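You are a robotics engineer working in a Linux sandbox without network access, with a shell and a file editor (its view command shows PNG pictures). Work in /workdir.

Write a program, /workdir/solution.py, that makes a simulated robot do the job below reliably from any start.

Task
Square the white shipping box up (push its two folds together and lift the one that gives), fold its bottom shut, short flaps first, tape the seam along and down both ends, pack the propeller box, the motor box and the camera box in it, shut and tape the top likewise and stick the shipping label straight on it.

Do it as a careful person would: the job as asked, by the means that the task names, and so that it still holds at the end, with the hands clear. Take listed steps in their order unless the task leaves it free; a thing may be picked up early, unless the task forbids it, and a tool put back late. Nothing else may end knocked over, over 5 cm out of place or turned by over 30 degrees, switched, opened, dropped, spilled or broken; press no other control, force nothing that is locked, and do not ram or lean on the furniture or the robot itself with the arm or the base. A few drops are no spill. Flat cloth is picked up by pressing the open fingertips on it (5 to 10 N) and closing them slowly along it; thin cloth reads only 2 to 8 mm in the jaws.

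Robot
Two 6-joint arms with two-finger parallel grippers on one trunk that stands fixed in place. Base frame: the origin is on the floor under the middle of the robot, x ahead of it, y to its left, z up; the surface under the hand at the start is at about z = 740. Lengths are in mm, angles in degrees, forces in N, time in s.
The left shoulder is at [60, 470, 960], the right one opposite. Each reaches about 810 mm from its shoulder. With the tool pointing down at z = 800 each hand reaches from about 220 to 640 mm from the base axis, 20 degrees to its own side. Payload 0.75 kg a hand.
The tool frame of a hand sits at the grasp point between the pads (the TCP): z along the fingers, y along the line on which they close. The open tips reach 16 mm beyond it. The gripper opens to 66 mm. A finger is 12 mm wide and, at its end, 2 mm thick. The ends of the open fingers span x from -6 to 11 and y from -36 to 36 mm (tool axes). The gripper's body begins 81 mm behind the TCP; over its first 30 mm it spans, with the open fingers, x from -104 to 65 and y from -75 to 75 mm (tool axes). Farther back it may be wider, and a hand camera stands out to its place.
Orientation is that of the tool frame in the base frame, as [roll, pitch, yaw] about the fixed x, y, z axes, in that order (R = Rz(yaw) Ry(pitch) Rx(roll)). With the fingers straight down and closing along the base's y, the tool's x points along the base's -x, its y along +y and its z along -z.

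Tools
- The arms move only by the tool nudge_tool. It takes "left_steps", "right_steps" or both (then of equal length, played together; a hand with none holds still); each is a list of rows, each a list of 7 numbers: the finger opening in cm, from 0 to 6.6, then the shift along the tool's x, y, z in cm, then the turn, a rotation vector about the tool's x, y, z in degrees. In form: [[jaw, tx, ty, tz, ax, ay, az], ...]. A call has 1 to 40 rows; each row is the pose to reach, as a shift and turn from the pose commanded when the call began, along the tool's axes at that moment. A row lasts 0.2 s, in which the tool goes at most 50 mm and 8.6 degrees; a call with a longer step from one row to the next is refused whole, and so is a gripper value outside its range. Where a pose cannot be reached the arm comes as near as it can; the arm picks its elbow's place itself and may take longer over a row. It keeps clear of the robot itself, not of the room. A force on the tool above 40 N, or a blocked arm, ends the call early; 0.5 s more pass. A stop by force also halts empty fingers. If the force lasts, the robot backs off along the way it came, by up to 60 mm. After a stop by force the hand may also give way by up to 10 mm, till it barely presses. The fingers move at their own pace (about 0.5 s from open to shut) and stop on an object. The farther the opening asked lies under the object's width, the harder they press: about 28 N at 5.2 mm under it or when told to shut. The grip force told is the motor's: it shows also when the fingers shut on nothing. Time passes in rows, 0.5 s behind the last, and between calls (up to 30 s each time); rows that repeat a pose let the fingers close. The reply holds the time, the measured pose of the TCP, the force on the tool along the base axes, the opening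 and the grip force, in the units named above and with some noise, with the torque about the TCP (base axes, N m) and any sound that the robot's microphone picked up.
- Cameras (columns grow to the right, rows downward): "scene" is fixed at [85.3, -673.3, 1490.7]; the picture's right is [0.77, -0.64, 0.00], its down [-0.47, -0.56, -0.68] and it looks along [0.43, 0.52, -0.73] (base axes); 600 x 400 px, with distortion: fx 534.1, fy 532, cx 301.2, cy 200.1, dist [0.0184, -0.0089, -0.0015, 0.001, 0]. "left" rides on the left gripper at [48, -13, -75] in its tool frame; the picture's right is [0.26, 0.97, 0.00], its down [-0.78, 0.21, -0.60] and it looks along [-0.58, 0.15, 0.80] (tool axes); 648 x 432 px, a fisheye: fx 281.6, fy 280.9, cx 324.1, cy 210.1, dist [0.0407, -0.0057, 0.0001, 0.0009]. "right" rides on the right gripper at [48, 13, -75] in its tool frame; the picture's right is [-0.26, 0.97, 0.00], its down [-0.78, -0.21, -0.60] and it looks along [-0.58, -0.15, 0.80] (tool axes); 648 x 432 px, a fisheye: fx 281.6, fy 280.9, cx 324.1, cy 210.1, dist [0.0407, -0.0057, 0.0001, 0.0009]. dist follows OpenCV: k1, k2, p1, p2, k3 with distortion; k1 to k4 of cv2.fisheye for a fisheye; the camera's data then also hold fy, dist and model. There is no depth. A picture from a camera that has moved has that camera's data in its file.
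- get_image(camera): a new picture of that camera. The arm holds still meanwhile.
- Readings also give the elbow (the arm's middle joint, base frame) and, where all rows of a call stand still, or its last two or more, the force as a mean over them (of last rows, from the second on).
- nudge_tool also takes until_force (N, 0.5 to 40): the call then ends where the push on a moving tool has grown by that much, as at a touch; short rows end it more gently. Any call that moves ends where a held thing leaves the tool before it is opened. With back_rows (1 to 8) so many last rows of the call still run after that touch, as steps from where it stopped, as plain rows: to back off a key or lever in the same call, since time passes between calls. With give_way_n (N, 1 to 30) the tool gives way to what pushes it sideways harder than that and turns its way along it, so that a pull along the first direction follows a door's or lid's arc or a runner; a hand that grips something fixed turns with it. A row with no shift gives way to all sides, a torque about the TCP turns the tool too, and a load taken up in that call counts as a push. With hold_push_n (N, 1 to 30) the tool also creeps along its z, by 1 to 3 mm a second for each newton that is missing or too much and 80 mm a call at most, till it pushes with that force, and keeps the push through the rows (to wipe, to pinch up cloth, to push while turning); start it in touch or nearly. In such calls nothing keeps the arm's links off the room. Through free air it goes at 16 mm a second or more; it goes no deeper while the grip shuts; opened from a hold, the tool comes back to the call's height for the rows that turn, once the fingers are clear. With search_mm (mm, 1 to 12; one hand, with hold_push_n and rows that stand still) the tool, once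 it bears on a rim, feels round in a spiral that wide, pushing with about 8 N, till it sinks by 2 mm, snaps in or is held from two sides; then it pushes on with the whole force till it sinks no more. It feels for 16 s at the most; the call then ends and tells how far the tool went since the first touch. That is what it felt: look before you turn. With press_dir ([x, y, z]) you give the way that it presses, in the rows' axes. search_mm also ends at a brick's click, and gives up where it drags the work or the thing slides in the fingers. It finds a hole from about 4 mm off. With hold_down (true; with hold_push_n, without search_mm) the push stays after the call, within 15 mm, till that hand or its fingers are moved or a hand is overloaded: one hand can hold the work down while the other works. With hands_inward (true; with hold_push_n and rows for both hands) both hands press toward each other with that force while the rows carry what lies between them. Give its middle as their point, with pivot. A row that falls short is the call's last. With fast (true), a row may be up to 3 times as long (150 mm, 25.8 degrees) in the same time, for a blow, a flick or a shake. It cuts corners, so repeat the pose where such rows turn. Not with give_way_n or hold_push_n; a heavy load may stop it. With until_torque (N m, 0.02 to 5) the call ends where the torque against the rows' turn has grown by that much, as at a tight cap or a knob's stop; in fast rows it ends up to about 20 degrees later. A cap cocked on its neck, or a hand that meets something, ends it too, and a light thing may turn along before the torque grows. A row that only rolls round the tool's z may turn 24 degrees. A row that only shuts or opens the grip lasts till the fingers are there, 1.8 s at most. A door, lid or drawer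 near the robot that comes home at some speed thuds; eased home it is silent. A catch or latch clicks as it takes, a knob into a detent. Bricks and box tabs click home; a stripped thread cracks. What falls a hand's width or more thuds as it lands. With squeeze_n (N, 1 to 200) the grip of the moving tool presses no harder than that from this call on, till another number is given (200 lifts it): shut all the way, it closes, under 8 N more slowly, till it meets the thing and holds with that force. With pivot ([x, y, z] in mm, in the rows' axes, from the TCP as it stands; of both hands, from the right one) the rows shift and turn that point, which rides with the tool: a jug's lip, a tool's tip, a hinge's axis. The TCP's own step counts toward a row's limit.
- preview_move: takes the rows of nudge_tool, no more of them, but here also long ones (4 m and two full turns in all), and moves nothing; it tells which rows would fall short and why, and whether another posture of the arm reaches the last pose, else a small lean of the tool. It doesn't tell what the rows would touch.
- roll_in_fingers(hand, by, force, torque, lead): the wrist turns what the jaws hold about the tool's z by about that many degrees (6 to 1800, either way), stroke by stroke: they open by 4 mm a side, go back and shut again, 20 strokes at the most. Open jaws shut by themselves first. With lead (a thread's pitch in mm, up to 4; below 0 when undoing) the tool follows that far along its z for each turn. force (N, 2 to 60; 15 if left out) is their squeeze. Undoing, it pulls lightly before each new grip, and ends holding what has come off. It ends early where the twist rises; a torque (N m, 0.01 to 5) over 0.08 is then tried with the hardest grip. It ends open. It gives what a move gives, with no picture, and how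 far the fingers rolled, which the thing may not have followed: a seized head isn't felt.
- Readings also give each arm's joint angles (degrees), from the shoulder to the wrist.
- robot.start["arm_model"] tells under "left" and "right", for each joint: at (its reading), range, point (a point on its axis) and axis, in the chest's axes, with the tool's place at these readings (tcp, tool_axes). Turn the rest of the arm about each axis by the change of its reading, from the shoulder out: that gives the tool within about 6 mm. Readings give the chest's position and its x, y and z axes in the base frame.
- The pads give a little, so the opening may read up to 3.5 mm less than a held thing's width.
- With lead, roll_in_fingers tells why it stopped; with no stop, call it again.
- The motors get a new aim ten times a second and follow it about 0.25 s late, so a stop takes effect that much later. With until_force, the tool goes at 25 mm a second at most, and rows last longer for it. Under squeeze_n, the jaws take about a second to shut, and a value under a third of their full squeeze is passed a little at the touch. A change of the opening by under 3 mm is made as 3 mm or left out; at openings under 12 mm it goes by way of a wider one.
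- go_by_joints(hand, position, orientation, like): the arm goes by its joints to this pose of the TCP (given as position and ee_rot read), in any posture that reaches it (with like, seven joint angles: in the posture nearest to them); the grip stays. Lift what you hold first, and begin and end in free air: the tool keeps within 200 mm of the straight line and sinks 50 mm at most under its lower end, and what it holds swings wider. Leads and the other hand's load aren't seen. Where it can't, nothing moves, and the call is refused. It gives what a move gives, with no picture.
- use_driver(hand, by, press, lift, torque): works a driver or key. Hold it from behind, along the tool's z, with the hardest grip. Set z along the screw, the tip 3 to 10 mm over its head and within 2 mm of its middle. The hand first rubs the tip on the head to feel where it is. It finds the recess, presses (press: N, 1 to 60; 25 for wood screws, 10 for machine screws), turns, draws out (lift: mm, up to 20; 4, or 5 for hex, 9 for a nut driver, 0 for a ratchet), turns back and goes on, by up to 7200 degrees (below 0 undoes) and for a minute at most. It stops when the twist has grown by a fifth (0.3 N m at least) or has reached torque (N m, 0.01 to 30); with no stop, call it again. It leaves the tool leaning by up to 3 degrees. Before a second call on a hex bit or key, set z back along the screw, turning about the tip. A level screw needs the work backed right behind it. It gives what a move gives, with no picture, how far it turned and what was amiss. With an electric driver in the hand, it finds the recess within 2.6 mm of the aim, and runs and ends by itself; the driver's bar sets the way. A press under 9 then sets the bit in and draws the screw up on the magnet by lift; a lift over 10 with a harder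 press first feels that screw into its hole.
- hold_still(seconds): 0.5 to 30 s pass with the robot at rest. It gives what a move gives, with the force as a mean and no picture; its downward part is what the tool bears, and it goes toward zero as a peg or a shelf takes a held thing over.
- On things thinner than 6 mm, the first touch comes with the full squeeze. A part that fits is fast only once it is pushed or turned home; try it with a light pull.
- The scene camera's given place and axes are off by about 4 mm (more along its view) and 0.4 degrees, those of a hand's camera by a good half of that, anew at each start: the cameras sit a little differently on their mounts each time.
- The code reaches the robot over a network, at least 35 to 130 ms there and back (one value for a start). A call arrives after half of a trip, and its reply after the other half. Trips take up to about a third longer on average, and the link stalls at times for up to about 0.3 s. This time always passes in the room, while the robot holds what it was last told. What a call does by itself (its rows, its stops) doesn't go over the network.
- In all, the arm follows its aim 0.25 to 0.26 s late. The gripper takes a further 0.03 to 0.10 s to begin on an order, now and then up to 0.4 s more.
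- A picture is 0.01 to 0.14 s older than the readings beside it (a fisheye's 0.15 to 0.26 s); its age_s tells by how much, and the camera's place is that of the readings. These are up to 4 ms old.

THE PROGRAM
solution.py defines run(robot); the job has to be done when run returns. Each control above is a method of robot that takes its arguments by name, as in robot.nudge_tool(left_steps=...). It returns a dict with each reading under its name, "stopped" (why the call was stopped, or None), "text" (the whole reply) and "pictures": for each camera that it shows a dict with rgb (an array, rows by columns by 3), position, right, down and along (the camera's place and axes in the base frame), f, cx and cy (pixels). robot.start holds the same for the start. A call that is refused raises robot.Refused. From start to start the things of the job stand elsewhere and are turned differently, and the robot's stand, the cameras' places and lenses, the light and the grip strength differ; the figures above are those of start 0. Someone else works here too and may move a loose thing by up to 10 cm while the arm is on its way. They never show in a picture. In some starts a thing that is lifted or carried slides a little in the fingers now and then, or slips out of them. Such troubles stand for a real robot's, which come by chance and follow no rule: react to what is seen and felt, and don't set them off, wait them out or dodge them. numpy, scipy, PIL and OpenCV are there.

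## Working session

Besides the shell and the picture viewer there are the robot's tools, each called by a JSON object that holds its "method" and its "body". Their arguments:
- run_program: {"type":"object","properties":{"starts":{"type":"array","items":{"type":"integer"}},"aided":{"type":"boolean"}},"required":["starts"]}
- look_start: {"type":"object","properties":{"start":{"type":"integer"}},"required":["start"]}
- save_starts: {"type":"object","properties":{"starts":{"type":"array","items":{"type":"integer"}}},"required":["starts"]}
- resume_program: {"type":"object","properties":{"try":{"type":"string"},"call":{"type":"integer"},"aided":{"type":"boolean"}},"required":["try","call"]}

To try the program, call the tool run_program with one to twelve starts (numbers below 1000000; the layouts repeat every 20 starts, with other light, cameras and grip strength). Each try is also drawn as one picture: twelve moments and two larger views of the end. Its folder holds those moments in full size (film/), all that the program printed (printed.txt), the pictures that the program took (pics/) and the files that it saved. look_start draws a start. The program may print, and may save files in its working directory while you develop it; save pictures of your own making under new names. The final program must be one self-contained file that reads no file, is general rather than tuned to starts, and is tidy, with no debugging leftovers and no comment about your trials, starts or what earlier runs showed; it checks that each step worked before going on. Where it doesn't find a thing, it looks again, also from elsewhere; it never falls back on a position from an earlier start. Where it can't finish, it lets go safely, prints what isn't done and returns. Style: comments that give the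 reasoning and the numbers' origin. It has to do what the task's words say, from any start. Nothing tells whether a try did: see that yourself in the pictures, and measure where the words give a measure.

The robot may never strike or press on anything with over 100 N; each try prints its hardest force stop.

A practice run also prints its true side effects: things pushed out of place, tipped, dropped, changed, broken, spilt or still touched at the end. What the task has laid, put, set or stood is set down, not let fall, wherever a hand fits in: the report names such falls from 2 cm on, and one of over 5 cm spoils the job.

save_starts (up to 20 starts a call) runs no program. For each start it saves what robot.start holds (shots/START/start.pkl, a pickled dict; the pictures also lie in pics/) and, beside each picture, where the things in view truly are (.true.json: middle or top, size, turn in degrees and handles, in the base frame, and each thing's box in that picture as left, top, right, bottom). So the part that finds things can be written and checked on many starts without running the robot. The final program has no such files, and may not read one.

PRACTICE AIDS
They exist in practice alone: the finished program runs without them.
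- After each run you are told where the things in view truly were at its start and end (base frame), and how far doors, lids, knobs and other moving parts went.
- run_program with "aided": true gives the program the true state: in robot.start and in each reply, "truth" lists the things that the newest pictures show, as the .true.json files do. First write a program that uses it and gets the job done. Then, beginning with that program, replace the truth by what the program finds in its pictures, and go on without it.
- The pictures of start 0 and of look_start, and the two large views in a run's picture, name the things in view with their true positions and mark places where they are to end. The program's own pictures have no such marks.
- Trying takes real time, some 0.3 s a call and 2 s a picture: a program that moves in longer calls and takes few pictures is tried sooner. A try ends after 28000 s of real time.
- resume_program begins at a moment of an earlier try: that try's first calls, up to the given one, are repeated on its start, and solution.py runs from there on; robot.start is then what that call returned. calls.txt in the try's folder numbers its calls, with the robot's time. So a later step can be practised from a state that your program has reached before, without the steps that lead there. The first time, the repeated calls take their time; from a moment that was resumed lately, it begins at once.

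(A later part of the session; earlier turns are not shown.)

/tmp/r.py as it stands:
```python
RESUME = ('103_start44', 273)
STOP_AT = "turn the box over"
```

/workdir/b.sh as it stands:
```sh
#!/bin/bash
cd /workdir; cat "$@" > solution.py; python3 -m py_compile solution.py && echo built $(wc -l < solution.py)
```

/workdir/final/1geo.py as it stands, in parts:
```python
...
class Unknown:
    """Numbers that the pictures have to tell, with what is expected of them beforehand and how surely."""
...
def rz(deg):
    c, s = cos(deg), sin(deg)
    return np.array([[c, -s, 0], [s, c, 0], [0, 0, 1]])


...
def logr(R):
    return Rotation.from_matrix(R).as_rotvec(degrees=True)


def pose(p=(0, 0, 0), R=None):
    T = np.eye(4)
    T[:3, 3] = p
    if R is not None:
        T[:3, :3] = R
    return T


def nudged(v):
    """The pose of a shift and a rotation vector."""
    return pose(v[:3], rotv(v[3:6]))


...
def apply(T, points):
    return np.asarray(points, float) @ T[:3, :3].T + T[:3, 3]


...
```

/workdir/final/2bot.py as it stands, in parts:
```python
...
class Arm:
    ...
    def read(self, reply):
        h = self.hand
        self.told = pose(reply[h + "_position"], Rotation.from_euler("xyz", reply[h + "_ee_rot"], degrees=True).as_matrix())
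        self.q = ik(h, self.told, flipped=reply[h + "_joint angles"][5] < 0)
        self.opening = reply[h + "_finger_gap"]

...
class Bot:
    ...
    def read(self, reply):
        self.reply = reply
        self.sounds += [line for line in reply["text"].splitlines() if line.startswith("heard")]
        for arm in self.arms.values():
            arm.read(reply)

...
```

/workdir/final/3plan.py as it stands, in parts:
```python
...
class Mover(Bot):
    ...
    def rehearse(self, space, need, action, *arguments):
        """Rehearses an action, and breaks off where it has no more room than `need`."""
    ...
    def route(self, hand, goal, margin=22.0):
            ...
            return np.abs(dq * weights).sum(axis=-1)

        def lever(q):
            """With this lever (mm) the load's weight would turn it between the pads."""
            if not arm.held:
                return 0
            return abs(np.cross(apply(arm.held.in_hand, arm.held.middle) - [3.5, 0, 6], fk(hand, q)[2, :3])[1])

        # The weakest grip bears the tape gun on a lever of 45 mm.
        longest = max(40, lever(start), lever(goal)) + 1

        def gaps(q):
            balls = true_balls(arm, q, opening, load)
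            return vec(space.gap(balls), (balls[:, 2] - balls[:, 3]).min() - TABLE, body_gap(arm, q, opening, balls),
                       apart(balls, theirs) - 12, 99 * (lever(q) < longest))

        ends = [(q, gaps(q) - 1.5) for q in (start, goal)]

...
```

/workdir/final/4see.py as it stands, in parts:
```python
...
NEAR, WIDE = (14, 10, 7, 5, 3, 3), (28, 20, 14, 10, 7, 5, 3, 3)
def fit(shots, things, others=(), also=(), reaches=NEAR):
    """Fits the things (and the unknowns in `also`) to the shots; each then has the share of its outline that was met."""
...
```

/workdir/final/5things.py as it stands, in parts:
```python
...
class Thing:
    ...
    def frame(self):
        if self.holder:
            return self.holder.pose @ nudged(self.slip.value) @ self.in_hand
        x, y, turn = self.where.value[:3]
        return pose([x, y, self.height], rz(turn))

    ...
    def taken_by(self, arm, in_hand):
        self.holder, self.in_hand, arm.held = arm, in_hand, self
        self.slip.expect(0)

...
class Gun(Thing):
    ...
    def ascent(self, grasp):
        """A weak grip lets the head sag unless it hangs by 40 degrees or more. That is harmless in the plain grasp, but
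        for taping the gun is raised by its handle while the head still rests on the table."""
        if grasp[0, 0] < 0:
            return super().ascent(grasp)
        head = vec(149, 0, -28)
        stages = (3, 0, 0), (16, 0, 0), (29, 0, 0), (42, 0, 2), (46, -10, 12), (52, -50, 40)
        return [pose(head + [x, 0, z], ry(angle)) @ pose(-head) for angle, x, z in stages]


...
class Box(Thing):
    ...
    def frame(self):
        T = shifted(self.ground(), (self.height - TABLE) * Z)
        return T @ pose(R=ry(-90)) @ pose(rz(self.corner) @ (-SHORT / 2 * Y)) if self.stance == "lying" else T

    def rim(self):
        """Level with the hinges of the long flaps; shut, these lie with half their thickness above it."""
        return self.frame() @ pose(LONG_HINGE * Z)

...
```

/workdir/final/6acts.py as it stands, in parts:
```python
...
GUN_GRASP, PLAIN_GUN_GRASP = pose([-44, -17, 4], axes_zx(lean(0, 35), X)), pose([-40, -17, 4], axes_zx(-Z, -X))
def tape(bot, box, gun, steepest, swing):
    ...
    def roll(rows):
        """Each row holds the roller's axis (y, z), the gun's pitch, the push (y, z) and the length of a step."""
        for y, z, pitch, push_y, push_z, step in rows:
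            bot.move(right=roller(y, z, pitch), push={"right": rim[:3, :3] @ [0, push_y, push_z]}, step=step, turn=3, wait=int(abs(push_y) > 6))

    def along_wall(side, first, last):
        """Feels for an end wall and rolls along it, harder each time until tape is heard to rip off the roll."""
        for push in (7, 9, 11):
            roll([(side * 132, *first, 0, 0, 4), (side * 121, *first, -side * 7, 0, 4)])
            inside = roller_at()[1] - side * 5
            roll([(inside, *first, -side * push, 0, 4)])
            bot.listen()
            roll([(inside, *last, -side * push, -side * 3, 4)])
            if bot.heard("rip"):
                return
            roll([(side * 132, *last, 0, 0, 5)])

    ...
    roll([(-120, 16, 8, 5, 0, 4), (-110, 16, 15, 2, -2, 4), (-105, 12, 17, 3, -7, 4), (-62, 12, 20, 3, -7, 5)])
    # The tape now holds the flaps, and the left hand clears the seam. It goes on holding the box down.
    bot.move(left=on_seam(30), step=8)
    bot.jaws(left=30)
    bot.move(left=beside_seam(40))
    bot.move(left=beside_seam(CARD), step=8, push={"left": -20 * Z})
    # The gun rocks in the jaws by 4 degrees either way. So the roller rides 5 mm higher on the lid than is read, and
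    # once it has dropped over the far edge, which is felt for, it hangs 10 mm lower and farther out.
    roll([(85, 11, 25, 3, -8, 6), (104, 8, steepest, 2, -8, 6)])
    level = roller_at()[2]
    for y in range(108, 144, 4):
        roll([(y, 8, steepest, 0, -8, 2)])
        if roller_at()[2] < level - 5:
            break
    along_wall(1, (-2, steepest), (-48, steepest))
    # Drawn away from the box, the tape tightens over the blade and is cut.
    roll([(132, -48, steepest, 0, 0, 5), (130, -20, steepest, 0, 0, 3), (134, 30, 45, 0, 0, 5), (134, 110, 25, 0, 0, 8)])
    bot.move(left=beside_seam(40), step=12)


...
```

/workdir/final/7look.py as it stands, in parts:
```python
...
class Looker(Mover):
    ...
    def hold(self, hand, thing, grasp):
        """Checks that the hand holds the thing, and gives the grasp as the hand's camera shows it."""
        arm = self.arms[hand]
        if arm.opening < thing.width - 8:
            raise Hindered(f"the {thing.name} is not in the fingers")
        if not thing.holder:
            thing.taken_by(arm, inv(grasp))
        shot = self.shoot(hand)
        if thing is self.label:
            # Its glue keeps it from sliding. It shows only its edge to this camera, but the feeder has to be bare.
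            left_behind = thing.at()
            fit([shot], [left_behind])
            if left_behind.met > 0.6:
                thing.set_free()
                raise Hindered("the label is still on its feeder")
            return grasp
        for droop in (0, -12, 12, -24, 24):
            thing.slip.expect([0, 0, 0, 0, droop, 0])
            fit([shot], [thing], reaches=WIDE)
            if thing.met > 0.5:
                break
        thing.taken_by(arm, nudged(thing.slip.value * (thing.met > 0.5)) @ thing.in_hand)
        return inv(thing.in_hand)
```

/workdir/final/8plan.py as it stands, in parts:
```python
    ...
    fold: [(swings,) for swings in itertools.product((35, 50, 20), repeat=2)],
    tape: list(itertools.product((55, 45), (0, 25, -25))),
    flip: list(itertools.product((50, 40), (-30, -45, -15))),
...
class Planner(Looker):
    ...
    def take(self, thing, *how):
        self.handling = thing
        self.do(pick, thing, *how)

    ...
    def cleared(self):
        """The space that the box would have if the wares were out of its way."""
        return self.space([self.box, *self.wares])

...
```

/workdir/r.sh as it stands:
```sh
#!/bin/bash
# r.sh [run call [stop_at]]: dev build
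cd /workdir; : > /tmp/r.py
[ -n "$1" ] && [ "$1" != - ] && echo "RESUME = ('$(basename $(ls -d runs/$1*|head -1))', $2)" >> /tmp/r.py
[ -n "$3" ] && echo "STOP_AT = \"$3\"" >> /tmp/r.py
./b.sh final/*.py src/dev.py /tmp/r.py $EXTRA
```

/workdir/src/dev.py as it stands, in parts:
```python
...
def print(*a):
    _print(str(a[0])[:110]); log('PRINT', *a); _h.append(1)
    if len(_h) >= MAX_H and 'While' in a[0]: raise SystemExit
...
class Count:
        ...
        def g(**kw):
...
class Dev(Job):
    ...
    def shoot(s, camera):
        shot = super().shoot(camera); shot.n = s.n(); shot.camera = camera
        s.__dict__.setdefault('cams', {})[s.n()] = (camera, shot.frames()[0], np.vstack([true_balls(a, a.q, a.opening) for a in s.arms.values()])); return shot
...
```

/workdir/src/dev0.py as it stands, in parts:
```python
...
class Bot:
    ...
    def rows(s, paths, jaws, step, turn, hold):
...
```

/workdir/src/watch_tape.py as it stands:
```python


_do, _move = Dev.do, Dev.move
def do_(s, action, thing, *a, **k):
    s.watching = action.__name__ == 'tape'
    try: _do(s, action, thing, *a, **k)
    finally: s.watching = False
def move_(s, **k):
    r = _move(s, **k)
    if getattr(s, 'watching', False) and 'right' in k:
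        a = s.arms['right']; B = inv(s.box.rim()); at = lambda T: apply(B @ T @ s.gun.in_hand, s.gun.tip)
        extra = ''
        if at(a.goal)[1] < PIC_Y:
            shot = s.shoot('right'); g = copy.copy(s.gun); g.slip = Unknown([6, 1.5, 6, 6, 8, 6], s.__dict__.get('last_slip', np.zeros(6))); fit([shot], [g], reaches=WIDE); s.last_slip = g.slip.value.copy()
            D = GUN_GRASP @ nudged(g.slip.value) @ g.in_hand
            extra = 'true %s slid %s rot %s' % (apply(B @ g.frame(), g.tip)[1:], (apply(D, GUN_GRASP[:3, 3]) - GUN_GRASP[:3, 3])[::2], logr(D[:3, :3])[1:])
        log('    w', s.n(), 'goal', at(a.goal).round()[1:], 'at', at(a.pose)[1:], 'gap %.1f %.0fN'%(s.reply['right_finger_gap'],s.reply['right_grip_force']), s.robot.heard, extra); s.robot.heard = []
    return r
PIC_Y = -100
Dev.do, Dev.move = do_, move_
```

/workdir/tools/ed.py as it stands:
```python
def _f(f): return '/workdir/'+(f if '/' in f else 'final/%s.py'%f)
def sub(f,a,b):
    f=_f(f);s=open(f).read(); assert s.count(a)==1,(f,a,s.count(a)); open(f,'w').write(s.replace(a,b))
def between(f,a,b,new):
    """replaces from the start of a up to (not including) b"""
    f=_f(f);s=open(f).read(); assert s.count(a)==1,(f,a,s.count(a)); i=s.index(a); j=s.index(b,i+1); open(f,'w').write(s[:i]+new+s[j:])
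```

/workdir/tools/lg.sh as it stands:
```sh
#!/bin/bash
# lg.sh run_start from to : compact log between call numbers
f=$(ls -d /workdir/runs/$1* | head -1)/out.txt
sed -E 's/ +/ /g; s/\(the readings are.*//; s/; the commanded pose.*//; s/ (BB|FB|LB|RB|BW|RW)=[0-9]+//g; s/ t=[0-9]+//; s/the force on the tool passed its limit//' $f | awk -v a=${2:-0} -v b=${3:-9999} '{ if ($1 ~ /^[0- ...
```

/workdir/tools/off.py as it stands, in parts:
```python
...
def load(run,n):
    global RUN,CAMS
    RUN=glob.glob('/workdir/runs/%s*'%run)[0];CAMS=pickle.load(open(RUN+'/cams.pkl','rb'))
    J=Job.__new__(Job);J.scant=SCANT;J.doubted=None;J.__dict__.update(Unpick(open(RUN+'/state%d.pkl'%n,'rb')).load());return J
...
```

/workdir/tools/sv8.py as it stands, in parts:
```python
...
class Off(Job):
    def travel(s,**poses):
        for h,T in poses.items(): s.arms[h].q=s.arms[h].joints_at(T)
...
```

{"method": "resume_program", "body": {"try": "103_start44", "call": 273, "aided": true}}

```text
start 44: the program ran to its end; ended at 1021 s after 364 calls; force stops 0; side effects: none; picture: runs/105_start44/film.png
truly, at the start (base frame, mm): white shipping box middle [436.0, -221.0, 742.0], turned -79.0 degrees; propeller box middle [444.0, -9.0, 755.0], turned -91.0 degrees; white shipping box inside top [392.0, -229.0, 818.0], turned -79.0 degrees; motor box middle [323.0, -36.0, 760.0], turned -28.0 degrees; camera box middle [382.0, 144.0, 757.0], turned -2.0 degrees; shipping label middle [527.0, 34.0, 815.0], turned -80.0 degrees; white shipping box back bottom flap middle [376.0, -384.0, 751.0], turned to 0.0 degrees (shut 90.0, open 0.0); white shipping box back wall middle [464.0, -368.0, 751.0], turned to 178.0 degrees (shut 90.0, open 0.0); white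 shipping box right bottom flap middle [387.0, -418.0, 744.0], turned to -0.0 degrees (shut 90.0, open 0.0); label feeder middle [553.0, 38.0, 777.0], turned -80.0 degrees; white shipping box front bottom flap middle [349.0, -237.0, 742.0], turned to 0.0 degrees (shut 90.0, open 0.0); white shipping box right wall middle [470.0, -403.0, 744.0], turned to 2.0 degrees (shut 90.0, open 0.0); white shipping box left bottom flap middle [346.0, -202.0, 748.0], turned to 0.0 degrees (shut 90.0, open 0.0); white shipping box left wall middle [430.0, -186.0, 748.0], turned to 2.0 degrees (shut 90.0, open 0.0); white shipping box back top flap middle [551.0, -352.0, 751.0], turned to 0.0 degrees (shut 90.0, open 0.0); white shipping box right top flap middle [554.0, -387.0, 744.0], turned to -0.0 degrees (shut 90.0, open 0.0)
truly, at the end (base frame, mm): white shipping box middle [331.0, -134.0, 866.0], turned -36.0 degrees; propeller box middle [353.0, 281.0, 755.0], turned 1.0 degrees; white shipping box inside top [376.0, -72.0, 911.0], turned -36.0 degrees; motor box middle [492.0, 277.0, 760.0], turned 0.0 degrees; camera box middle [382.0, 144.0, 757.0], turned -2.0 degrees; shipping label middle [527.0, 34.0, 815.0], turned -80.0 degrees; white shipping box right bottom flap middle [440.0, -116.0, 913.0], turned to 90.9 degrees (shut 90.0, open 0.0); white shipping box left bottom flap middle [319.0, -32.0, 913.0], turned to 90.5 degrees (shut 90.0, open 0.0); white shipping box left wall middle [289.0, -8.0, 866.0], turned to 87.4 degrees (shut 90.0, open 0.0); white shipping box right wall middle [470.0, -140.0, 866.0], turned to 87.4 degrees (shut 90.0, open 0.0); white shipping box front bottom flap middle [354.0, -103.0, 917.0], turned to 90.2 degrees (shut 90.0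, open 0.0); white shipping box back bottom flap middle [404.0, -45.0, 917.0], turned to 90.3 degrees (shut 90.0, open 0.0); white shipping box left top flap middle [289.0, -8.0, 782.0], turned to 0.0 degrees (shut 90.0, open 0.0); white shipping box right top flap middle [470.0, -140.0, 782.0], turned to -0.0 degrees (shut 90.0, open 0.0)
truly, parts that move: white shipping box back bottom flap turns from 90 (shut) to 0 (open) degrees: 0 at the start, 0 to 90.4 on the way, 90.3 at the end; white shipping box back wall turns from 90 (shut) to 0 (open) degrees: 178 at the start, 92.6 to 178 on the way, 92.6 at the end; white shipping box right bottom flap turns from 90 (shut) to 0 (open) degrees: -0 at the start, -0 to 91 on the way, 90.9 at the end; white shipping box front bottom flap turns from 90 (shut) to 0 (open) degrees: 0 at the start, 0 to 90.3 on the way, 90.2 at the end; white shipping box right wall turns from 90 (shut) to 0 (open) degrees: 2 at the start, 2 to 87.4 on the way, 87.4 at the end; white shipping box left bottom flap turns from 90 (shut) to 0 (open) degrees: 0 at the start, 0 to 90.7 on the way, 90.5 at the end; white shipping box left wall turns from 90 (shut) to 0 (open) degrees: 2 at the start, 2 to 87.4 on the way, 87.4 at the end; white shipping box back top flap turns from 90 (shut) to 0 (open) degrees: 0 at the start, -4.1 to 0 on the way, -0.8 at the end
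```

```bash
cd /workdir; W=200 tools/lg.sh 105_start44 0 480
```

```text
STEP 273 tape the bottom cpu=0
 273 pick tape g room 39 ()
 285 tape shippi room 29 (55, 0)
 w 303 goal [-150. -42.] at [-148.8 -42.9] gap 21.8 22N [] true [-148.3 -42.5] slid [-0. -0.8] rot [1.8 1.9]
 w 306 goal [-132. -42.] at [-132.7 -42.2] gap 21.8 21N [] true [-132.4 -41.9] slid [ 0. -0.8] rot [1.8 2.1]
 w 308 goal [-121. -42.] at [-119.9 -43. ] gap 22.6 22N ['307:rip'] true [-131.3 -47.1] slid [ 0.5 -0.8] rot [1.8 5.8]
 w 310 goal [-115. -42.] at [-113.6 -44. ] gap 23.2 22N [] true [-131. -50.3] slid [ 1. -1.2] rot [1.8 7.7]
 w 312 goal [-115. -0.] at [-112. 2.3] gap 23.4 21N ['311:rip'] true [-131.9 -3.2] slid [ 1.3 -1.4] rot [1.8 8.4]
 w 314 goal [-120. 16.] at [-106.9 16.9] gap 21.8 22N [] true [-109.6 13.9] slid [ 2.9 -1.4] rot [1.6 2.9]
 w 316 goal [-110. 16.] at [-105.3 17.1] gap 21.8 22N ['315:rip'] true [-106.8 14.3] slid [ 3. -1.5] rot [1.6 2.4]
 w 318 goal [-105. 12.] at [-101.6 17.4] gap 21.8 22N [] true [-102.7 14.8] slid [ 2.8 -1.4] rot [1.5 2.3]
 w 320 goal [-62. 12.] at [-58.7 17.8] gap 21.8 22N ['319:rip'] true [-60.4 15.3] slid [ 2.8 -1.3] rot [1.4 2.5]
 w 325 goal [85. 11.] at [84.9 18.3] gap 21.8 22N ['323:rip', '324:rip, rip, rip, rip'] true [81.3 16.9] slid [ 2.4 -1. ] rot [1.4 3. ]
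 w 327 goal [104. 8.] at [105.6 8.8] gap 22.7 22N ['326:rip'] true [95.4 17.5] slid [ 1.5 -0.8] rot [1.4 6.2]
 w 329 goal [108. 8.] at [105.8 8.7] gap 22.7 22N [] true [95.2 17.7] slid [ 1.7 -1.1] rot [1.4 6.3]
 w 331 goal [112. 8.] at [110. 8.8] gap 22.7 22N [] true [99.4 17.9] slid [ 1.6 -1. ] rot [1.4 6.3]
 w 333 goal [116. 8.] at [113.5 8.4] gap 22.7 22N [] true [103.1 17.5] slid [ 1.5 -0.8] rot [1.4 6.3]
 w 335 goal [120. 8.] at [117.7 7.8] gap 22.8 22N [] true [107.5 17. ] slid [ 1.3 -0.8] rot [0.6 6.2]
 w 337 goal [124. 8.] at [127.9 -4.4] gap 21.8 22N [] true [129.8 -9.4] slid [ 2.6 -1.2] rot [0.8 0.5]
 w 339 goal [132. -2.] at [133.1 -4.5] gap 21.8 22N [] true [135.2 -9.6] slid [ 2.5 -1. ] rot [0.8 0.4]
 w 341 goal [121. -2.] at [114.8 -4.5] gap 22.2 22N [] true [120.2 -12.8] slid [ 2.7 -1. ] rot [ 0.8 -1. ]
 w 343 goal [110. -2.] at [105.6 -3.9] gap 23.3 22N [] true [119.3 -19.9] slid [ 3.5 -0.9] rot [ 0.5 -4.6]
 w 345 goal [110. -48.] at [105.4 -54.1] gap 23.3 22N [] true [119.7 -70.3] slid [ 3.5 -1. ] rot [ 0.3 -4.7]
 w 347 goal [132. -48.] at [131.2 -49.4] gap 23.3 22N [] true [145.4 -65.7] slid [ 3.5 -0.9] rot [ 0.4 -4.7]
 w 349 goal [132. -2.] at [133. -4.9] gap 23.3 22N [] true [147.4 -21.2] slid [ 3.4 -0.8] rot [ 0.3 -4.8]
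 w 351 goal [121. -2.] at [108.7 -2.2] gap 23.3 22N [] true [122.5 -18.6] slid [ 3.5 -0.9] rot [ 0.3 -4.7]
 w 353 goal [104. -2.] at [98.7 -4.4] gap 24.2 22N ['352:rip'] true [121.7 -26.5] slid [3.2 0. ] rot [-1.1 -7.9]
 w 355 goal [104. -48.] at [ 99.2 -46.8] gap 24.2 22N ['354:snap'] true [121.4 -69.1] slid [ 3.5 -0.3] rot [-1.2 -7.8]
 w 357 goal [132. -48.] at [130.7 -49. ] gap 24.2 22N [] true [153.6 -71.1] slid [3.1 0.1] rot [-1.2 -8. ]
 w 359 goal [132. -2.] at [132.2 -3.8] gap 24.2 22N [] true [155.7 -25.9] slid [2.9 0.4] rot [-1.2 -8.2]
 w 361 goal [121. -2.] at [107.5 -1.8] gap 24.1 22N [] true [130.9 -24.2] slid [2.8 0.5] rot [-1.1 -8.2]
 w 363 goal [102. -2.] at [96.4 -2.3] gap 24.5 22N ['362:rip'] true [121.3 -25.5] slid [ 3.4 -0.2] rot [-1.8 -8.7]
 w 365 goal [102. -48.] at [ 97.9 -44.3] gap 24.5 22N ['364:snap'] true [122.2 -67.6] slid [3.2 0. ] rot [-1.6 -8.6]
 w 367 goal [132. -48.] at [131.1 -48.5] gap 24.2 22N [] true [153.7 -70.7] slid [ 3.4 -0.2] rot [-1.3 -8. ]
 w 369 goal [132. -48.] at [132.7 -49. ] gap 24.2 22N [] true [156.2 -71.5] slid [3.1 0.2] rot [-1.4 -8.2]
 w 371 goal [130. -20.] at [129.6 -21.4] gap 24.2 22N [] true [153.1 -43.9] slid [3.2 0.1] rot [-1.5 -8.2]
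 w 373 goal [134. 30.] at [133.7 28.9] gap 24.2 23N [] true [158.7 11.1] slid [ 3.6 -0.4] rot [-1. -7.7]
 w 375 goal [134. 110.] at [134. 110.] gap 22.6 22N [] true [147.9 102.8] slid [4.6 0.1] rot [-0.4 -2.9]
 376 put tape g room 46 ()
 377 hold tape gun [ 255.1 21.1 1165.9] -40.5 met 0.81 | off [ 3.1 -0.9 -1.1] yaw -42.0 tilt 89 moved [-4.5 -0.6 -3.8] [ 0.2 -1.8 -3.7]
 396 look on flaps [374.3 -65.3 54.9 87.3] fl [90. 90. 90. 89.] met 0.74 | off [-0.6 3. -0.5] yaw -35.0 tilt 90 LW=87
 tape ############... #######........ ##################################### facing 0.68 -0.47
 share (5, 2, 8) 14 0.71
STEP 406 tape the bottom cpu=4
 406 pick tape g room 40 ()
 419 tape shippi room 29 (55, 0)
 w 433 goal [-150. -42.] at [-150.4 -43.1] gap 21.8 22N [] true [-150.6 -43.3] slid [1.3 0. ] rot [1.3 1.8]
 w 435 goal [-132. -42.] at [-134.4 -42.7] gap 21.8 22N [] true [-134.9 -43.1] slid [ 1.4 -0.1] rot [1.3 1.9]
 w 437 goal [-121. -42.] at [-120.7 -43.7] gap 22.6 23N ['436:rip'] true [-132.6 -47.9] slid [1.5 0.3] rot [1.1 5.5]
 w 439 goal [-116. -42.] at [-114.6 -43.7] gap 23.2 22N [] true [-133. -50.3] slid [ 2. -0.] rot [1. 7.6]
 w 441 goal [-116. 0.] at [-112.5 2.8] gap 23.4 22N ['440:rip, rip'] true [-133.2 -2.8] slid [ 2.1 -0.2] rot [0.6 8.1]
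 w 443 goal [-120. 16.] at [-106.8 17.4] gap 21.8 22N [] true [-112.1 14.5] slid [ 3.7 -0.3] rot [1.2 3.2]
 w 445 goal [-110. 16.] at [-104.9 17.7] gap 21.8 22N [] true [-106.9 14.8] slid [ 4.3 -0.6] rot [1.3 2. ]
 w 447 goal [-105. 12.] at [-102. 17.4] gap 21.8 22N ['446:rip'] true [-103.5 14.7] slid [ 4. -0.4] rot [1. 1.9]
 w 449 goal [-62. 12.] at [-58.8 17.9] gap 21.8 22N ['448:rip'] true [-61.5 15.2] slid [ 4.2 -0.6] rot [0.9 2.2]
 w 454 goal [85. 11.] at [85.7 18.1] gap 21.8 22N ['450:rip', '453:rip, rip, rip, rip'] true [80.3 17. ] slid [ 3.6 -0.2] rot [0.5 3. ]
 w 456 goal [104. 8.] at [105.2 9. ] gap 22.6 22N ['455:rip'] true [95. 17.4] slid [2.7 0.1] rot [0.6 5.6]
 w 458 goal [108. 8.] at [105.6 9.1] gap 22.6 22N [] true [95.2 17.7] slid [ 2.7 -0. ] rot [0.5 5.6]
 w 460 goal [112. 8.] at [109.2 8.9] gap 22.6 22N [] true [98.8 17.5] slid [ 2.8 -0. ] rot [0.6 5.6]
 w 462 goal [116. 8.] at [112.5 8.9] gap 22.6 22N [] true [102. 17.7] slid [ 2.8 -0. ] rot [0.4 5.7]
 w 464 goal [120. 8.] at [126. -1.5] gap 21.7 21N [] true [115.4 7. ] slid [2.6 0.1] rot [0.2 5.7]
 w 466 goal [132. -2.] at [133. -4.1] gap 21.8 22N [] true [133.6 -7.8] slid [ 3.4 -0.3] rot [0.3 0.7]
 w 468 goal [121. -2.] at [114.5 -2.1] gap 22.2 22N [] true [119. -9.5] slid [ 3.5 -0. ] rot [-0.1 -0.9]
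 w 470 goal [110. -2.] at [105.9 -3.6] gap 23.2 22N [] true [117.6 -18.2] slid [ 4.5 -0.3] rot [-0.6 -4.1]
 w 472 goal [110. -48.] at [106.2 -52.9] gap 23.2 22N [] true [117.7 -67.4] slid [ 4.7 -0.5] rot [-0.4 -3.9]
 w 474 goal [132. -48.] at [132.9 -50.4] gap 23.2 22N [] true [143.7 -64.8] slid [ 4.8 -0.5] rot [-0.5 -3.7]
 w 476 goal [132. -2.] at [134. -2.3] gap 23.2 22N [] true [145.4 -16.7] slid [ 4.5 -0.1] rot [-0.5 -3.8]
 w 478 goal [121. -2.] at [108.7 -1.6] gap 23.2 22N [] true [119.2 -16. ] slid [ 4.6 -0.2] rot [-0.4 -3.5]
 w 480 goal [104. -2.] at [99.2 -4.3] gap 24.1 22N [] true [117.2 -24.2] slid [ 4.9 -0.1] rot [-1.5 -6.4]
 w 482 goal [104. -48.] at [ 99. -47.3] gap 24.2 22N ['481:rip'] true [117.7 -68.1] slid [ 5. -0.3] rot [-1.9 -6.8]
 w 484 goal [132. -48.] at [132.3 -50.1] gap 24.1 22N [] true [150.9 -70.6] slid [ 5.1 -0.4] rot [-2.1 -6.8]
 w 486 goal [130. -20.] at [130.2 -21.6] gap 24.1 22N [] true [148.9 -42.1] slid [ 5. -0.2] rot [-2.1 -6.8]
 w 488 goal [134. 30.] at [134.2 29.2] gap 24.1 22N [] true [155.1 12.4] slid [ 5.2 -0.4] rot [-1.8 -6.5]
 w 490 goal [134. 110.] at [134.2 109.7] gap 23.4 22N ['489:snap'] true [153.8 101.7] slid [ 5.4 -0.1] rot [-1.7 -4.8]
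```

```bash
cd /workdir; W=200 tools/lg.sh 105_start44 491 900 | grep -v "^ w" | head; cat > /tmp/h.py <<'E'
exec(open('/workdir/tools/off.py').read())
import re
for run in ('103_start44','103_start45','103_start42','103_start46','088_start40'):
    log=open(glob.glob('/workdir/runs/%s*'%run)[0]+'/out.txt').read()
    steps=re.findall(r'STEP (\d+) (.*?) t=',log)
    for (n,name),nxt in zip(steps,steps[1:]+[(0,'')]):
        if name.startswith('tape the') and (nxt[1]!=name):
            J=load(run,int(n)); box=J.box
            print(run,n,name,box.where.value,[round(max(J.rehearse(J.cleared(),-99,tape,box,J.gun,p,sw).room for sw in (0,25))) for p in (45,55,60,65,70)])
E
python3 /tmp/h.py
```

```text
 491 put tape g room 48 ()
 492 hold tape gun [ 253.5 17.9 1165.2] -42.9 met 0.79 | off [ 2.5 -1.1 -0.8] yaw -45.0 tilt 88 moved [-3.6 -1.4 -4.2] [-0.2 -2.6 -5.8]
 495 hold tape gun [ 468.5 -686.9 917. ] 17.6 met 0.80 | off [ 1.5 4.1 -2. ] yaw 15.0 tilt 56 moved [-1.1 1.4 1.9] [0.9 4.9 5.2]
 507 look on flaps [376.3 -67.6 54.6 87.3] fl [90. 90. 90. 89.] met 0.79 | off [-0.9 2.8 -0.5] yaw -36.0 tilt 90 LW=87
 tape ###########+... #######........ ##################################### facing 0.68 -0.47
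 share (5, 2, 8) 14 0.71
STEP 517 tape the bottom cpu=8
 517 pick tape g room 40 ()
 533 tape shippi room 26 (55, 0)
 545 hold tape gun [ 563.1 -193.9 997.8] 103.6 met 0.84 | off [ 1.1 1.1 -4.2] yaw 109.0 tilt 98 moved [-0.1 0.4 -0.7] [-1. 10.5 1.5]
103_start44 632 tape the bottom [365.4 -62.5  53.   87.3] [30, 30, 30, 30, 30]
103_start45 245 tape the bottom [356.4 -44.7  56.2  87.5] [21, 21, 21, 21, 21]
103_start45 726 tape the top [ 315.2 -161.5   63.2   91.1] [-10, -14, -16, -18, -20]
103_start42 257 tape the bottom [347.2 -50.7  44.8  87.4] [24, 15, 7, 0, -6]
103_start42 549 tape the top [338.9 -88.2  47.4  92.8] [3, 3, 3, 3, 0]
103_start46 312 tape the bottom [357.1 -45.1  47.5  87.6] [26, 26, 20, 14, 8]
088_start40 260 tape the bottom [357.1 -44.7  46.6  87.6] [25, 22, 14, 8, 2]
088_start40 560 tape the top [381.2 -67.   54.7  92.8] [11, 11, 11, 11, 0]
```

```bash
cd /workdir; python3 - <<'E'
exec(open('/workdir/tools/ed.py').read())
sub('7look','''        thing.taken_by(arm, nudged(thing.slip.value * (thing.met > 0.5)) @ thing.in_hand)''','''        # What seems to be a shift or turn that the jaws forbid is an error of the camera.
        thing.taken_by(arm, nudged(thing.slip.value * [1, 0, 1, 0, 1, 0] * (thing.met > 0.5)) @ thing.in_hand)''')
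sub('6acts','for push in (7, 9, 11):','for push in (8, 9.5, 11):')
sub('6acts','(104, 8, steepest, 2, -8, 6)','(104, 8, 55, 2, -8, 6)')
sub('6acts','roll([(y, 8, steepest, 0, -8, 2)])','roll([(y, 8, 55, 0, -8, 2)])')
sub('8plan','tape: list(itertools.product((55, 45), (0, 25, -25))),','tape: list(itertools.product((66,), (0, 25, -25))),')
sub('5things','stages = (3, 0, 0), (16, 0, 0), (29, 0, 0), (42, 0, 2), (46, -10, 12), (52, -50, 40)','stages = (3, 0, 0), (16, 0, 0), (29, 0, 0), (42, 0, 1), (52, -35, 15), (62, -105, 40)')
sub('3plan','''        # The weakest grip bears the tape gun on a lever of 45 mm.
        longest = max(40, lever(start), lever(goal)) + 1''','''        # The weakest grip just bears the tape gun on a lever of 45 mm; what turns there also creeps out of the fingers.
        longest = max(32, lever(start), lever(goal)) + 1''')
E
grep -n "high = \|near" final/6acts.py | head; echo "PIC_Y=200" > /tmp/y.py; EXTRA="src/watch_tape.py /tmp/y.py" ./r.sh 103_start44 273 "turn the box over"
```

```text
38:    *low, near, high = (place @ T for T in thing.ascent(grasp))
41:    bot.move(**{hand: near @ grasp}, step=12)
222:# The jaws hold the handle next to the roll, near the gun's centre of weight. To reach both ends of the box they have
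built 2440
```

{"method": "resume_program", "body": {"try": "103_start44", "call": 273, "aided": true}}

```text
start 44: the program ran to its end; ended at 642 s after 103 calls; force stops 0; side effects: none; picture: runs/106_start44/film.png
truly, at the start (base frame, mm): white shipping box middle [436.0, -221.0, 742.0], turned -79.0 degrees; propeller box middle [444.0, -9.0, 755.0], turned -91.0 degrees; white shipping box inside top [392.0, -229.0, 818.0], turned -79.0 degrees; motor box middle [323.0, -36.0, 760.0], turned -28.0 degrees; camera box middle [382.0, 144.0, 757.0], turned -2.0 degrees; shipping label middle [527.0, 34.0, 815.0], turned -80.0 degrees; white shipping box back bottom flap middle [376.0, -384.0, 751.0], turned to 0.0 degrees (shut 90.0, open 0.0); white shipping box back wall middle [464.0, -368.0, 751.0], turned to 178.0 degrees (shut 90.0, open 0.0); white shipping box right bottom flap middle [387.0, -418.0, 744.0], turned to -0.0 degrees (shut 90.0, open 0.0); label feeder middle [553.0, 38.0, 777.0], turned -80.0 degrees; white shipping box front bottom flap middle [349.0, -237.0, 742.0], turned to 0.0 degrees (shut 90.0, open 0.0); white shipping box right wall middle [470.0, -403.0, 744.0], turned to 2.0 degrees (shut 90.0, open 0.0); white shipping box left bottom flap middle [346.0, -202.0, 748.0], turned to 0.0 degrees (shut 90.0, open 0.0); white shipping box left wall middle [430.0, -186.0, 748.0], turned to 2.0 degrees (shut 90.0, open 0.0); white shipping box back top flap middle [551.0, -352.0, 751.0], turned to 0.0 degrees (shut 90.0, open 0.0); white shipping box right top flap middle [554.0, -387.0, 744.0], turned to -0.0 degrees (shut 90.0, open 0.0)
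truly, at the end (base frame, mm): white shipping box middle [329.0, -125.0, 866.0], turned -35.0 degrees; propeller box middle [353.0, 281.0, 755.0], turned 1.0 degrees; white shipping box inside top [374.0, -63.0, 911.0], turned -35.0 degrees; motor box middle [492.0, 277.0, 760.0], turned 0.0 degrees; camera box middle [382.0, 144.0, 757.0], turned -2.0 degrees; shipping label middle [527.0, 34.0, 815.0], turned -80.0 degrees; white shipping box left bottom flap middle [315.0, -23.0, 913.0], turned to 90.7 degrees (shut 90.0, open 0.0); white shipping box right bottom flap middle [437.0, -106.0, 913.0], turned to 90.9 degrees (shut 90.0, open 0.0); white shipping box left wall middle [285.0, 0.0, 866.0], turned to 87.4 degrees (shut 90.0, open 0.0); white shipping box right wall middle [468.0, -129.0, 866.0], turned to 87.4 degrees (shut 90.0, open 0.0); white shipping box front bottom flap middle [351.0, -94.0, 917.0], turned to 90.3 degrees (shut 90.0, open 0.0); blue tape gun middle [530.0, -504.0, 769.0], turned 53.0 degrees; white shipping box back bottom flap middle [401.0, -35.0, 917.0], turned to 90.3 degrees (shut 90.0, open 0.0); white shipping box left top flap middle [285.0, 0.0, 782.0], turned to 0.0 degrees (shut 90.0, open 0.0); white shipping box right top flap middle [468.0, -129.0, 782.0], turned to -0.0 degrees (shut 90.0, open 0.0); white shipping box back wall middle [423.0, -4.0, 866.0], turned to 92.6 degrees (shut 90.0, open 0.0)
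truly, parts that move: white shipping box back bottom flap turns from 90 (shut) to 0 (open) degrees: 0 at the start, 0 to 90.4 on the way, 90.3 at the end; white shipping box back wall turns from 90 (shut) to 0 (open) degrees: 178 at the start, 92.6 to 178 on the way, 92.6 at the end; white shipping box right bottom flap turns from 90 (shut) to 0 (open) degrees: -0 at the start, -0 to 91 on the way, 90.9 at the end; white shipping box front bottom flap turns from 90 (shut) to 0 (open) degrees: 0 at the start, 0 to 90.3 on the way, 90.3 at the end; white shipping box right wall turns from 90 (shut) to 0 (open) degrees: 2 at the start, 2 to 87.4 on the way, 87.4 at the end; white shipping box left bottom flap turns from 90 (shut) to 0 (open) degrees: 0 at the start, 0 to 90.7 on the way, 90.7 at the end; white shipping box left wall turns from 90 (shut) to 0 (open) degrees: 2 at the start, 2 to 87.4 on the way, 87.4 at the end; white shipping box back top flap turns from 90 (shut) to 0 (open) degrees: 0 at the start, -2.7 to 0.1 on the way, 0.1 at the end
While trying to tape the bottom: the tape gun has left the fingers.
```

```bash
cd /workdir; W=200 tools/lg.sh 106_start44 0 420
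```

```text
STEP 273 tape the bottom cpu=0
 273 pick tape g room 39 ()
 285 tape shippi room 29 (66, 0)
 296 hold tape gun [ 559.2 -185.1 994.7] 122.1 met 0.85 | off [-0.8 0.9 -3.3] yaw 121.0 tilt 94 moved [-3.4 0. -3. ] [0. 5.6 0. ]
 w 298 goal [-150. -42.] at [-149.4 -43.6] gap 21.8 22N [] true [-155.1 -46.3] slid [ 5. -1.4] rot [5.8 1.9]
 w 303 goal [-132. -42.] at [-132.3 -43. ] gap 21.8 22N [] true [-138.5 -46.1] slid [ 5.2 -1.6] rot [5.8 2.1]
 w 305 goal [-121. -42.] at [-118.5 -43.4] gap 22.0 22N [] true [-132.8 -49.5] slid [ 5.7 -1.8] rot [5.7 4.7]
 w 307 goal [-114. -42.] at [-108.4 -42.9] gap 23.0 22N [] true [-131. -51.2] slid [ 5.7 -1.5] rot [5.6 7.2]
 w 309 goal [-114. 0.] at [-106.9 5.7] gap 23.2 22N ['308:rip, rip'] true [-132.2 -1.3] slid [ 6.1 -1.9] rot [5.9 7.9]
 w 311 goal [-120. 16.] at [-106.5 17.6] gap 21.8 22N [] true [-117.1 13.9] slid [ 7.6 -2.4] rot [6.3 3.2]
 w 313 goal [-110. 16.] at [-104.7 17. ] gap 21.8 22N [] true [-112.6 14.8] slid [ 7.3 -1.9] rot [6.2 2.3]
 w 315 goal [-105. 12.] at [-103.5 16.9] gap 21.8 22N ['314:rip'] true [-112.3 14.8] slid [ 7.6 -2.3] rot [5.8 2.5]
 w 317 goal [-62. 12.] at [-60.1 16.9] gap 21.8 22N ['316:rip'] true [-69.2 15.4] slid [ 7.5 -2.3] rot [5.6 2.5]
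 w 322 goal [85. 11.] at [85.2 17. ] gap 21.8 22N ['321:rip, rip, rip, rip'] true [74.3 17.1] slid [ 7.3 -2.2] rot [5.7 3. ]
 w 324 goal [104. 8.] at [105.7 8.7] gap 22.1 22N ['323:rip'] true [93.3 18.3] slid [ 6.8 -1.9] rot [5.9 4.6]
 w 326 goal [108. 8.] at [106. 8.7] gap 22.1 22N [] true [92.7 18.8] slid [ 7.1 -2.4] rot [5.7 4.8]
 w 328 goal [112. 8.] at [108.9 8.7] gap 22.1 22N [] true [95.6 18.8] slid [ 7.1 -2.4] rot [5.7 4.9]
 w 330 goal [116. 8.] at [113.7 8.7] gap 22.1 22N [] true [100.5 18.7] slid [ 7.1 -2.3] rot [5.7 4.8]
 w 332 goal [120. 8.] at [116.6 8.5] gap 22.1 22N [] true [103.7 18.4] slid [ 7. -2.2] rot [5.6 4.7]
 w 334 goal [124. 8.] at [129.1 -3.4] gap 21.8 22N [] true [122. -1.6] slid [ 7.9 -2.5] rot [5.9 1.8]
 w 336 goal [132. -2.] at [131.4 -2.5] gap 21.8 22N [] true [125.3 0.3] slid [ 7.7 -2.5] rot [5.6 1.7]
 w 338 goal [121. -2.] at [117.1 -4.8] gap 22.9 22N [] true [118.8 -14.7] slid [ 8.8 -2.8] rot [ 4.3 -2.8]
 w 340 goal [112. -2.] at [111.9 -3.7] gap 23.9 22N ['339:rip'] true [118.3 -20.1] slid [ 9.4 -3. ] rot [ 3.8 -5.3]
 w 342 goal [112. -48.] at [112.2 -52.9] gap 23.9 22N ['341:rip'] true [118.7 -69.5] slid [ 9.5 -3.1] rot [ 3.6 -5.4]
 w 344 goal [132. -48.] at [131.6 -48.3] gap 23.9 22N [] true [138.3 -65.1] slid [ 9.2 -2.6] rot [ 3.7 -5.5]
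 w 346 goal [130. -20.] at [128.9 -20.4] gap 23.9 22N [] true [136.4 -37.4] slid [ 8.8 -2.1] rot [ 3.6 -5.7]
 w 348 goal [134. 30.] at [132.8 29.8] gap 23.8 22N [] true [144.9 16.7] slid [ 9.1 -2.5] rot [ 3.7 -5.4]
 w 350 goal [134. 110.] at [133.5 110.8] gap 23.2 22N ['349:snap'] true [142.8 103.3] slid [ 9.5 -2.5] rot [ 3.5 -3.4]
 351 put tape g room 42 ()
 352 hold tape gun [ 257.4 19. 1169.5] -40.4 met 0.76 | off [ 4.4 -2. 1.5] yaw -42.0 tilt 89 moved [-3.1 0. -4.2] [ 0. -2.1 0. ]
 call 353 STOP stopped in row 32 (right hand): the held thing left the tool
 heard 353:thud
PRINT While trying to tape the bottom: the tape gun has left the fingers.
 361 look on flaps [375. -61.4 55. 87.3] fl [90. 90. 90. 89.] met 0.76 | off [-0.8 2.8 -0.5] yaw -35.0 tilt 90 LW=87
 366 look tape gun [ 528.3 -499.1 769. ] 54.5 met -1.00 | off [-1.7 4.9 0. ] yaw 53.0 tilt 0
 tape ############... ###########.... ##################################### facing 0.67 -0.47
STEP 376 turn the box over cpu=4
END 376 cpu=4
```

```bash
cd /workdir; cat > src/scan_carry.py <<'E'


def _measure(s):
    shot = s.shoot('right'); g = copy.copy(s.gun); g.slip = Unknown([6, 1.5, 6, 6, 8, 6], s.__dict__.get('last_slip', np.zeros(6))); fit([shot], [g], reaches=WIDE); s.last_slip = g.slip.value.copy()
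    D = GUN_GRASP @ nudged(g.slip.value) @ g.in_hand
    return np.r_[(apply(D, GUN_GRASP[:3, 3]) - GUN_GRASP[:3, 3])[::2], logr(D[:3, :3])[1:]], g.frame()[2, :3]
_follow = Dev.follow
CHUNK = 6
def follow_(s, rows, push=None, wait=1):
    if not getattr(s, 'chunked', False): return _follow(s, rows, push, wait)
    r = rows['right']
    for k in range(0, len(r), CHUNK):
        _follow(s, {'right': r[k:k + CHUNK]}, push, wait)
        v, up = _measure(s)
        if np.abs(v - s.was)[:3].max() > 0.7 or k + CHUNK >= len(r) or VERB: log('   row', k + CHUNK, 'of', len(r), v, 'up in gun', (100 * up).round(), 'gap', s.reply['right_finger_gap'], s.arms['right'].q.round())
        s.was = v
Dev.follow = follow_
def tape_seam_(s):
    s.take(s.gun, 'right', GUN_GRASP); high = s.arms['right'].goal
    start = s.box.rim() @ pose([0, -150, -42], np.column_stack([-Z, -Y, -X]) @ rz(-10)) @ pose(-s.gun.tip) @ GUN_GRASP
    end = s.box.rim() @ pose([0, 134, 110], np.column_stack([-Z, -Y, -X]) @ rz(25)) @ pose(-s.gun.tip) @ GUN_GRASP
    s.was = _measure(s)[0]; log('lifted', s.was); s.chunked = True
    try:
        for k in range(3):
            for name, T in ('start', start), ('end', end), ('high', high):
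                log(' to', name); s.travel(right=T)
    except Hindered as e: log(e)
    raise SystemExit
Dev.tape_seam = tape_seam_
E
EXTRA="src/scan_carry.py" ./r.sh 103_start44 273
```

```text
built 2447
```

{"method": "resume_program", "body": {"try": "103_start44", "call": 273, "aided": false}}

```text
start 44: the program ran to its end; ended at 657 s after 154 calls; force stops 0; side effects: parcel gun is still touched; picture: runs/107_start44/film.png
truly, at the start (base frame, mm): white shipping box middle [436.0, -221.0, 742.0], turned -79.0 degrees; propeller box middle [444.0, -9.0, 755.0], turned -91.0 degrees; white shipping box inside top [392.0, -229.0, 818.0], turned -79.0 degrees; motor box middle [323.0, -36.0, 760.0], turned -28.0 degrees; camera box middle [382.0, 144.0, 757.0], turned -2.0 degrees; shipping label middle [527.0, 34.0, 815.0], turned -80.0 degrees; white shipping box back bottom flap middle [376.0, -384.0, 751.0], turned to 0.0 degrees (shut 90.0, open 0.0); white shipping box back wall middle [464.0, -368.0, 751.0], turned to 178.0 degrees (shut 90.0, open 0.0); white shipping box right bottom flap middle [387.0, -418.0, 744.0], turned to -0.0 degrees (shut 90.0, open 0.0); label feeder middle [553.0, 38.0, 777.0], turned -80.0 degrees; white shipping box front bottom flap middle [349.0, -237.0, 742.0], turned to 0.0 degrees (shut 90.0, open 0.0); white shipping box right wall middle [470.0, -403.0, 744.0], turned to 2.0 degrees (shut 90.0, open 0.0); white shipping box left bottom flap middle [346.0, -202.0, 748.0], turned to 0.0 degrees (shut 90.0, open 0.0); white shipping box left wall middle [430.0, -186.0, 748.0], turned to 2.0 degrees (shut 90.0, open 0.0); white shipping box back top flap middle [551.0, -352.0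, 751.0], turned to 0.0 degrees (shut 90.0, open 0.0); white shipping box right top flap middle [554.0, -387.0, 744.0], turned to -0.0 degrees (shut 90.0, open 0.0)
truly, at the end (base frame, mm): white shipping box middle [328.0, -124.0, 866.0], turned -36.0 degrees; propeller box middle [353.0, 281.0, 755.0], turned 1.0 degrees; motor box middle [492.0, 277.0, 760.0], turned 0.0 degrees; camera box middle [382.0, 144.0, 757.0], turned -2.0 degrees; shipping label middle [527.0, 34.0, 815.0], turned -80.0 degrees; blue tape gun middle [432.0, -703.0, 917.0], turned 11.0 degrees; nose camera middle [331.0, 480.0, 750.0], turned -90.0 degrees; purple flight controller middle [330.0, 550.0, 745.0], turned -90.0 degrees; green clip-in battery middle [430.0, 447.0, 754.0], turned -90.0 degrees; top plate middle [433.0, 540.0, 747.0], turned -90.0 degrees; speed controller deck middle [375.0, 660.0, 752.0], turned -90.0 degrees
truly, parts that move: white shipping box back bottom flap turns from 90 (shut) to 0 (open) degrees: 0 at the start, 0 to 46.4 on the way, 46.4 at the end; white shipping box back wall turns from 90 (shut) to 0 (open) degrees: 178 at the start, 92.6 to 178 on the way, 92.6 at the end; white shipping box right bottom flap turns from 90 (shut) to 0 (open) degrees: -0 at the start, -0 to 91 on the way, 91 at the end; white shipping box front bottom flap turns from 90 (shut) to 0 (open) degrees: 0 at the start, 0 to 46.3 on the way, 46.3 at the end; white shipping box right wall turns from 90 (shut) to 0 (open) degrees: 2 at the start, 2 to 87.4 on the way, 87.4 at the end; white shipping box left bottom flap turns from 90 (shut) to 0 (open) degrees: 0 at the start, 0 to 90.7 on the way, 90.7 at the end; white shipping box left wall turns from 90 (shut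) to 0 (open) degrees: 2 at the start, 2 to 87.4 on the way, 87.4 at the end; white shipping box back top flap turns from 90 (shut) to 0 (open) degrees: 0 at the start, -0.8 to 0 on the way, -0.8 at the end
```

```bash
cd /workdir; W=200 tools/lg.sh 107_start44 0 4200
```

```text
STEP 273 tape the bottom cpu=0
 273 pick tape g room 39 ()
lifted [-1.5 -0.9 1.6 1.7]
 to start
 row 36 of 52 [-0.8 -1. 2.9 2.8] up in gun [-89. -24. 40.] gap 21.8 [-2. 17. 66. 12. 69. 3.]
 row 42 of 52 [-0.2 -1.8 3.2 3.5] up in gun [-96. -16. 22.] gap 21.8 [ 5. 16. 72. 23. 60. -22.]
 row 48 of 52 [-0.9 -1.3 1.8 2.6] up in gun [-100. 2. 6.] gap 21.8 [ 14. 15. 79. 35. 48. -51.]
 row 54 of 52 [ 3.4 -0.8 1.5 2. ] up in gun [-99. -14. -2.] gap 21.8 [ 19. 17. 87. 52. 44. -62.]
 to end
 row 30 of 28 [ 4.2 -1.6 1.4 2.3] up in gun [-89. 45. -2.] gap 21.8 [ 86. 11. 66. -47. 64. 23.]
 to high
 row 6 of 53 [ 5. -2. 3. 3.2] up in gun [-96. 25. -8.] gap 21.8 [ 71. 9. 63. -42. 66. 31.]
 row 12 of 53 [ 3.8 -0.5 2.4 2. ] up in gun [-100. 3. -2.] gap 21.8 [ 56. 9. 60. -37. 69. 40.]
 row 18 of 53 [ 5.2 -2.2 3.3 3.5] up in gun [-99. -7. 12.] gap 21.8 [ 44. 13. 61. -34. 73. 54.]
 row 24 of 53 [ 4.4 -1.6 1.5 2.6] up in gun [-94. -16. 29.] gap 21.8 [ 32. 16. 61. -31. 79. 69.]
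 row 54 of 53 [ 4.1 -1.2 1.5 2.4] up in gun [-89. 4. 45.] gap 21.8 [-26. 33. 63. -18. 105. 139.]
 to start
 row 36 of 55 [ 5.3 -2.2 2.8 3.8] up in gun [-91. 5. 42.] gap 21.8 [-13. 17. 69. 4. 67. -13.]
 row 48 of 55 [ 5.1 -2.3 1.7 3.2] up in gun [-99. 2. 12.] gap 21.8 [ 5. 17. 84. 37. 48. -58.]
 row 60 of 55 [ 4.6 -1.6 1.5 2.9] up in gun [-99. -13. -2.] gap 21.8 [ 19. 16. 87. 52. 45. -62.]
 to end
 row 6 of 29 [ 5.6 -2.6 3.3 4. ] up in gun [-90. -39. -20.] gap 21.8 [ 18. 12. 78. 56. 43. -38.]
 row 12 of 29 [ 4.9 -2.1 1.7 3. ] up in gun [-95. -29. -6.] gap 21.8 [ 35. 10. 75. 35. 47. -22.]
 row 30 of 29 [ 4.6 -1.5 1.4 2.8] up in gun [-89. 46. -2.] gap 21.8 [ 86. 11. 67. -47. 64. 23.]
 to high
 row 12 of 56 [ 3.8 -0.1 1.5 1.8] up in gun [-98. -6. -17.] gap 21.8 [ 82. 5. 59. -49. 71. 52.]
 row 24 of 56 [ 4.2 -0.9 1.5 2.7] up in gun [-96. -22. 16.] gap 21.8 [ 52. 13. 61. -40. 81. 75.]
 row 30 of 56 [ 4.7 -1.6 1.4 2.7] up in gun [-92. -23. 30.] gap 21.8 [ 37. 17. 61. -36. 85. 87.]
 row 60 of 56 [ 4.6 -1.3 1.6 2.9] up in gun [-89. 4. 45.] gap 21.8 [-26. 33. 63. -18. 105. 139.]
 to start
 row 24 of 50 [ 5.5 -1.1 7.3 2.5] up in gun [-80. -37. 48.] gap 21.8 [-12. 13. 64. -1. 76. 54.]
 row 36 of 50 [ 6.5 -1.9 8.8 3.4] up in gun [-89. -34. 29.] gap 21.8 [-0. 14. 72. 18. 65. 5.]
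 row 48 of 50 [ 6.1 -1.7 7.6 3. ] up in gun [-98. -16. -9.] gap 21.8 [ 17. 16. 85. 47. 47. -55.]
 row 54 of 50 [ 5.9 -1.5 7.3 2.9] up in gun [-98. -13. -12.] gap 21.8 [ 19. 16. 87. 52. 44. -62.]
 to end
 row 24 of 23 [ 5.7 -1. 7.4 2.6] up in gun [-88. 46. -11.] gap 21.8 [ 86. 11. 67. -47. 64. 23.]
 to high
 row 6 of 51 [ 6.6 -1.7 8.5 3.2] up in gun [-97. 24. -7.] gap 21.8 [ 74. 8. 66. -40. 72. 34.]
 row 12 of 51 [ 5.7 -0.9 7.2 2. ] up in gun [-100. 2. 6.] gap 21.8 [ 62. 5. 65. -34. 79. 44.]
 row 18 of 51 [ 7. -2.2 8.6 3.7] up in gun [-98. -7. 18.] gap 21.8 [ 49. 6. 64. -29. 85. 57.]
 row 24 of 51 [ 6.4 -1.8 7.4 3. ] up in gun [-94. -11. 32.] gap 21.8 [ 36. 11. 64. -27. 89. 72.]
 row 30 of 51 [ 8.9 -2. 11.6 2.4] up in gun [-93. -11. 34.] gap 21.8 [ 22. 16. 64. -25. 92. 87.]
 row 54 of 51 [ 9. -2.1 11.6 2.6] up in gun [-96. 4. 28.] gap 21.8 [-26. 33. 63. -18. 106. 139.]
END 427 cpu=6
```

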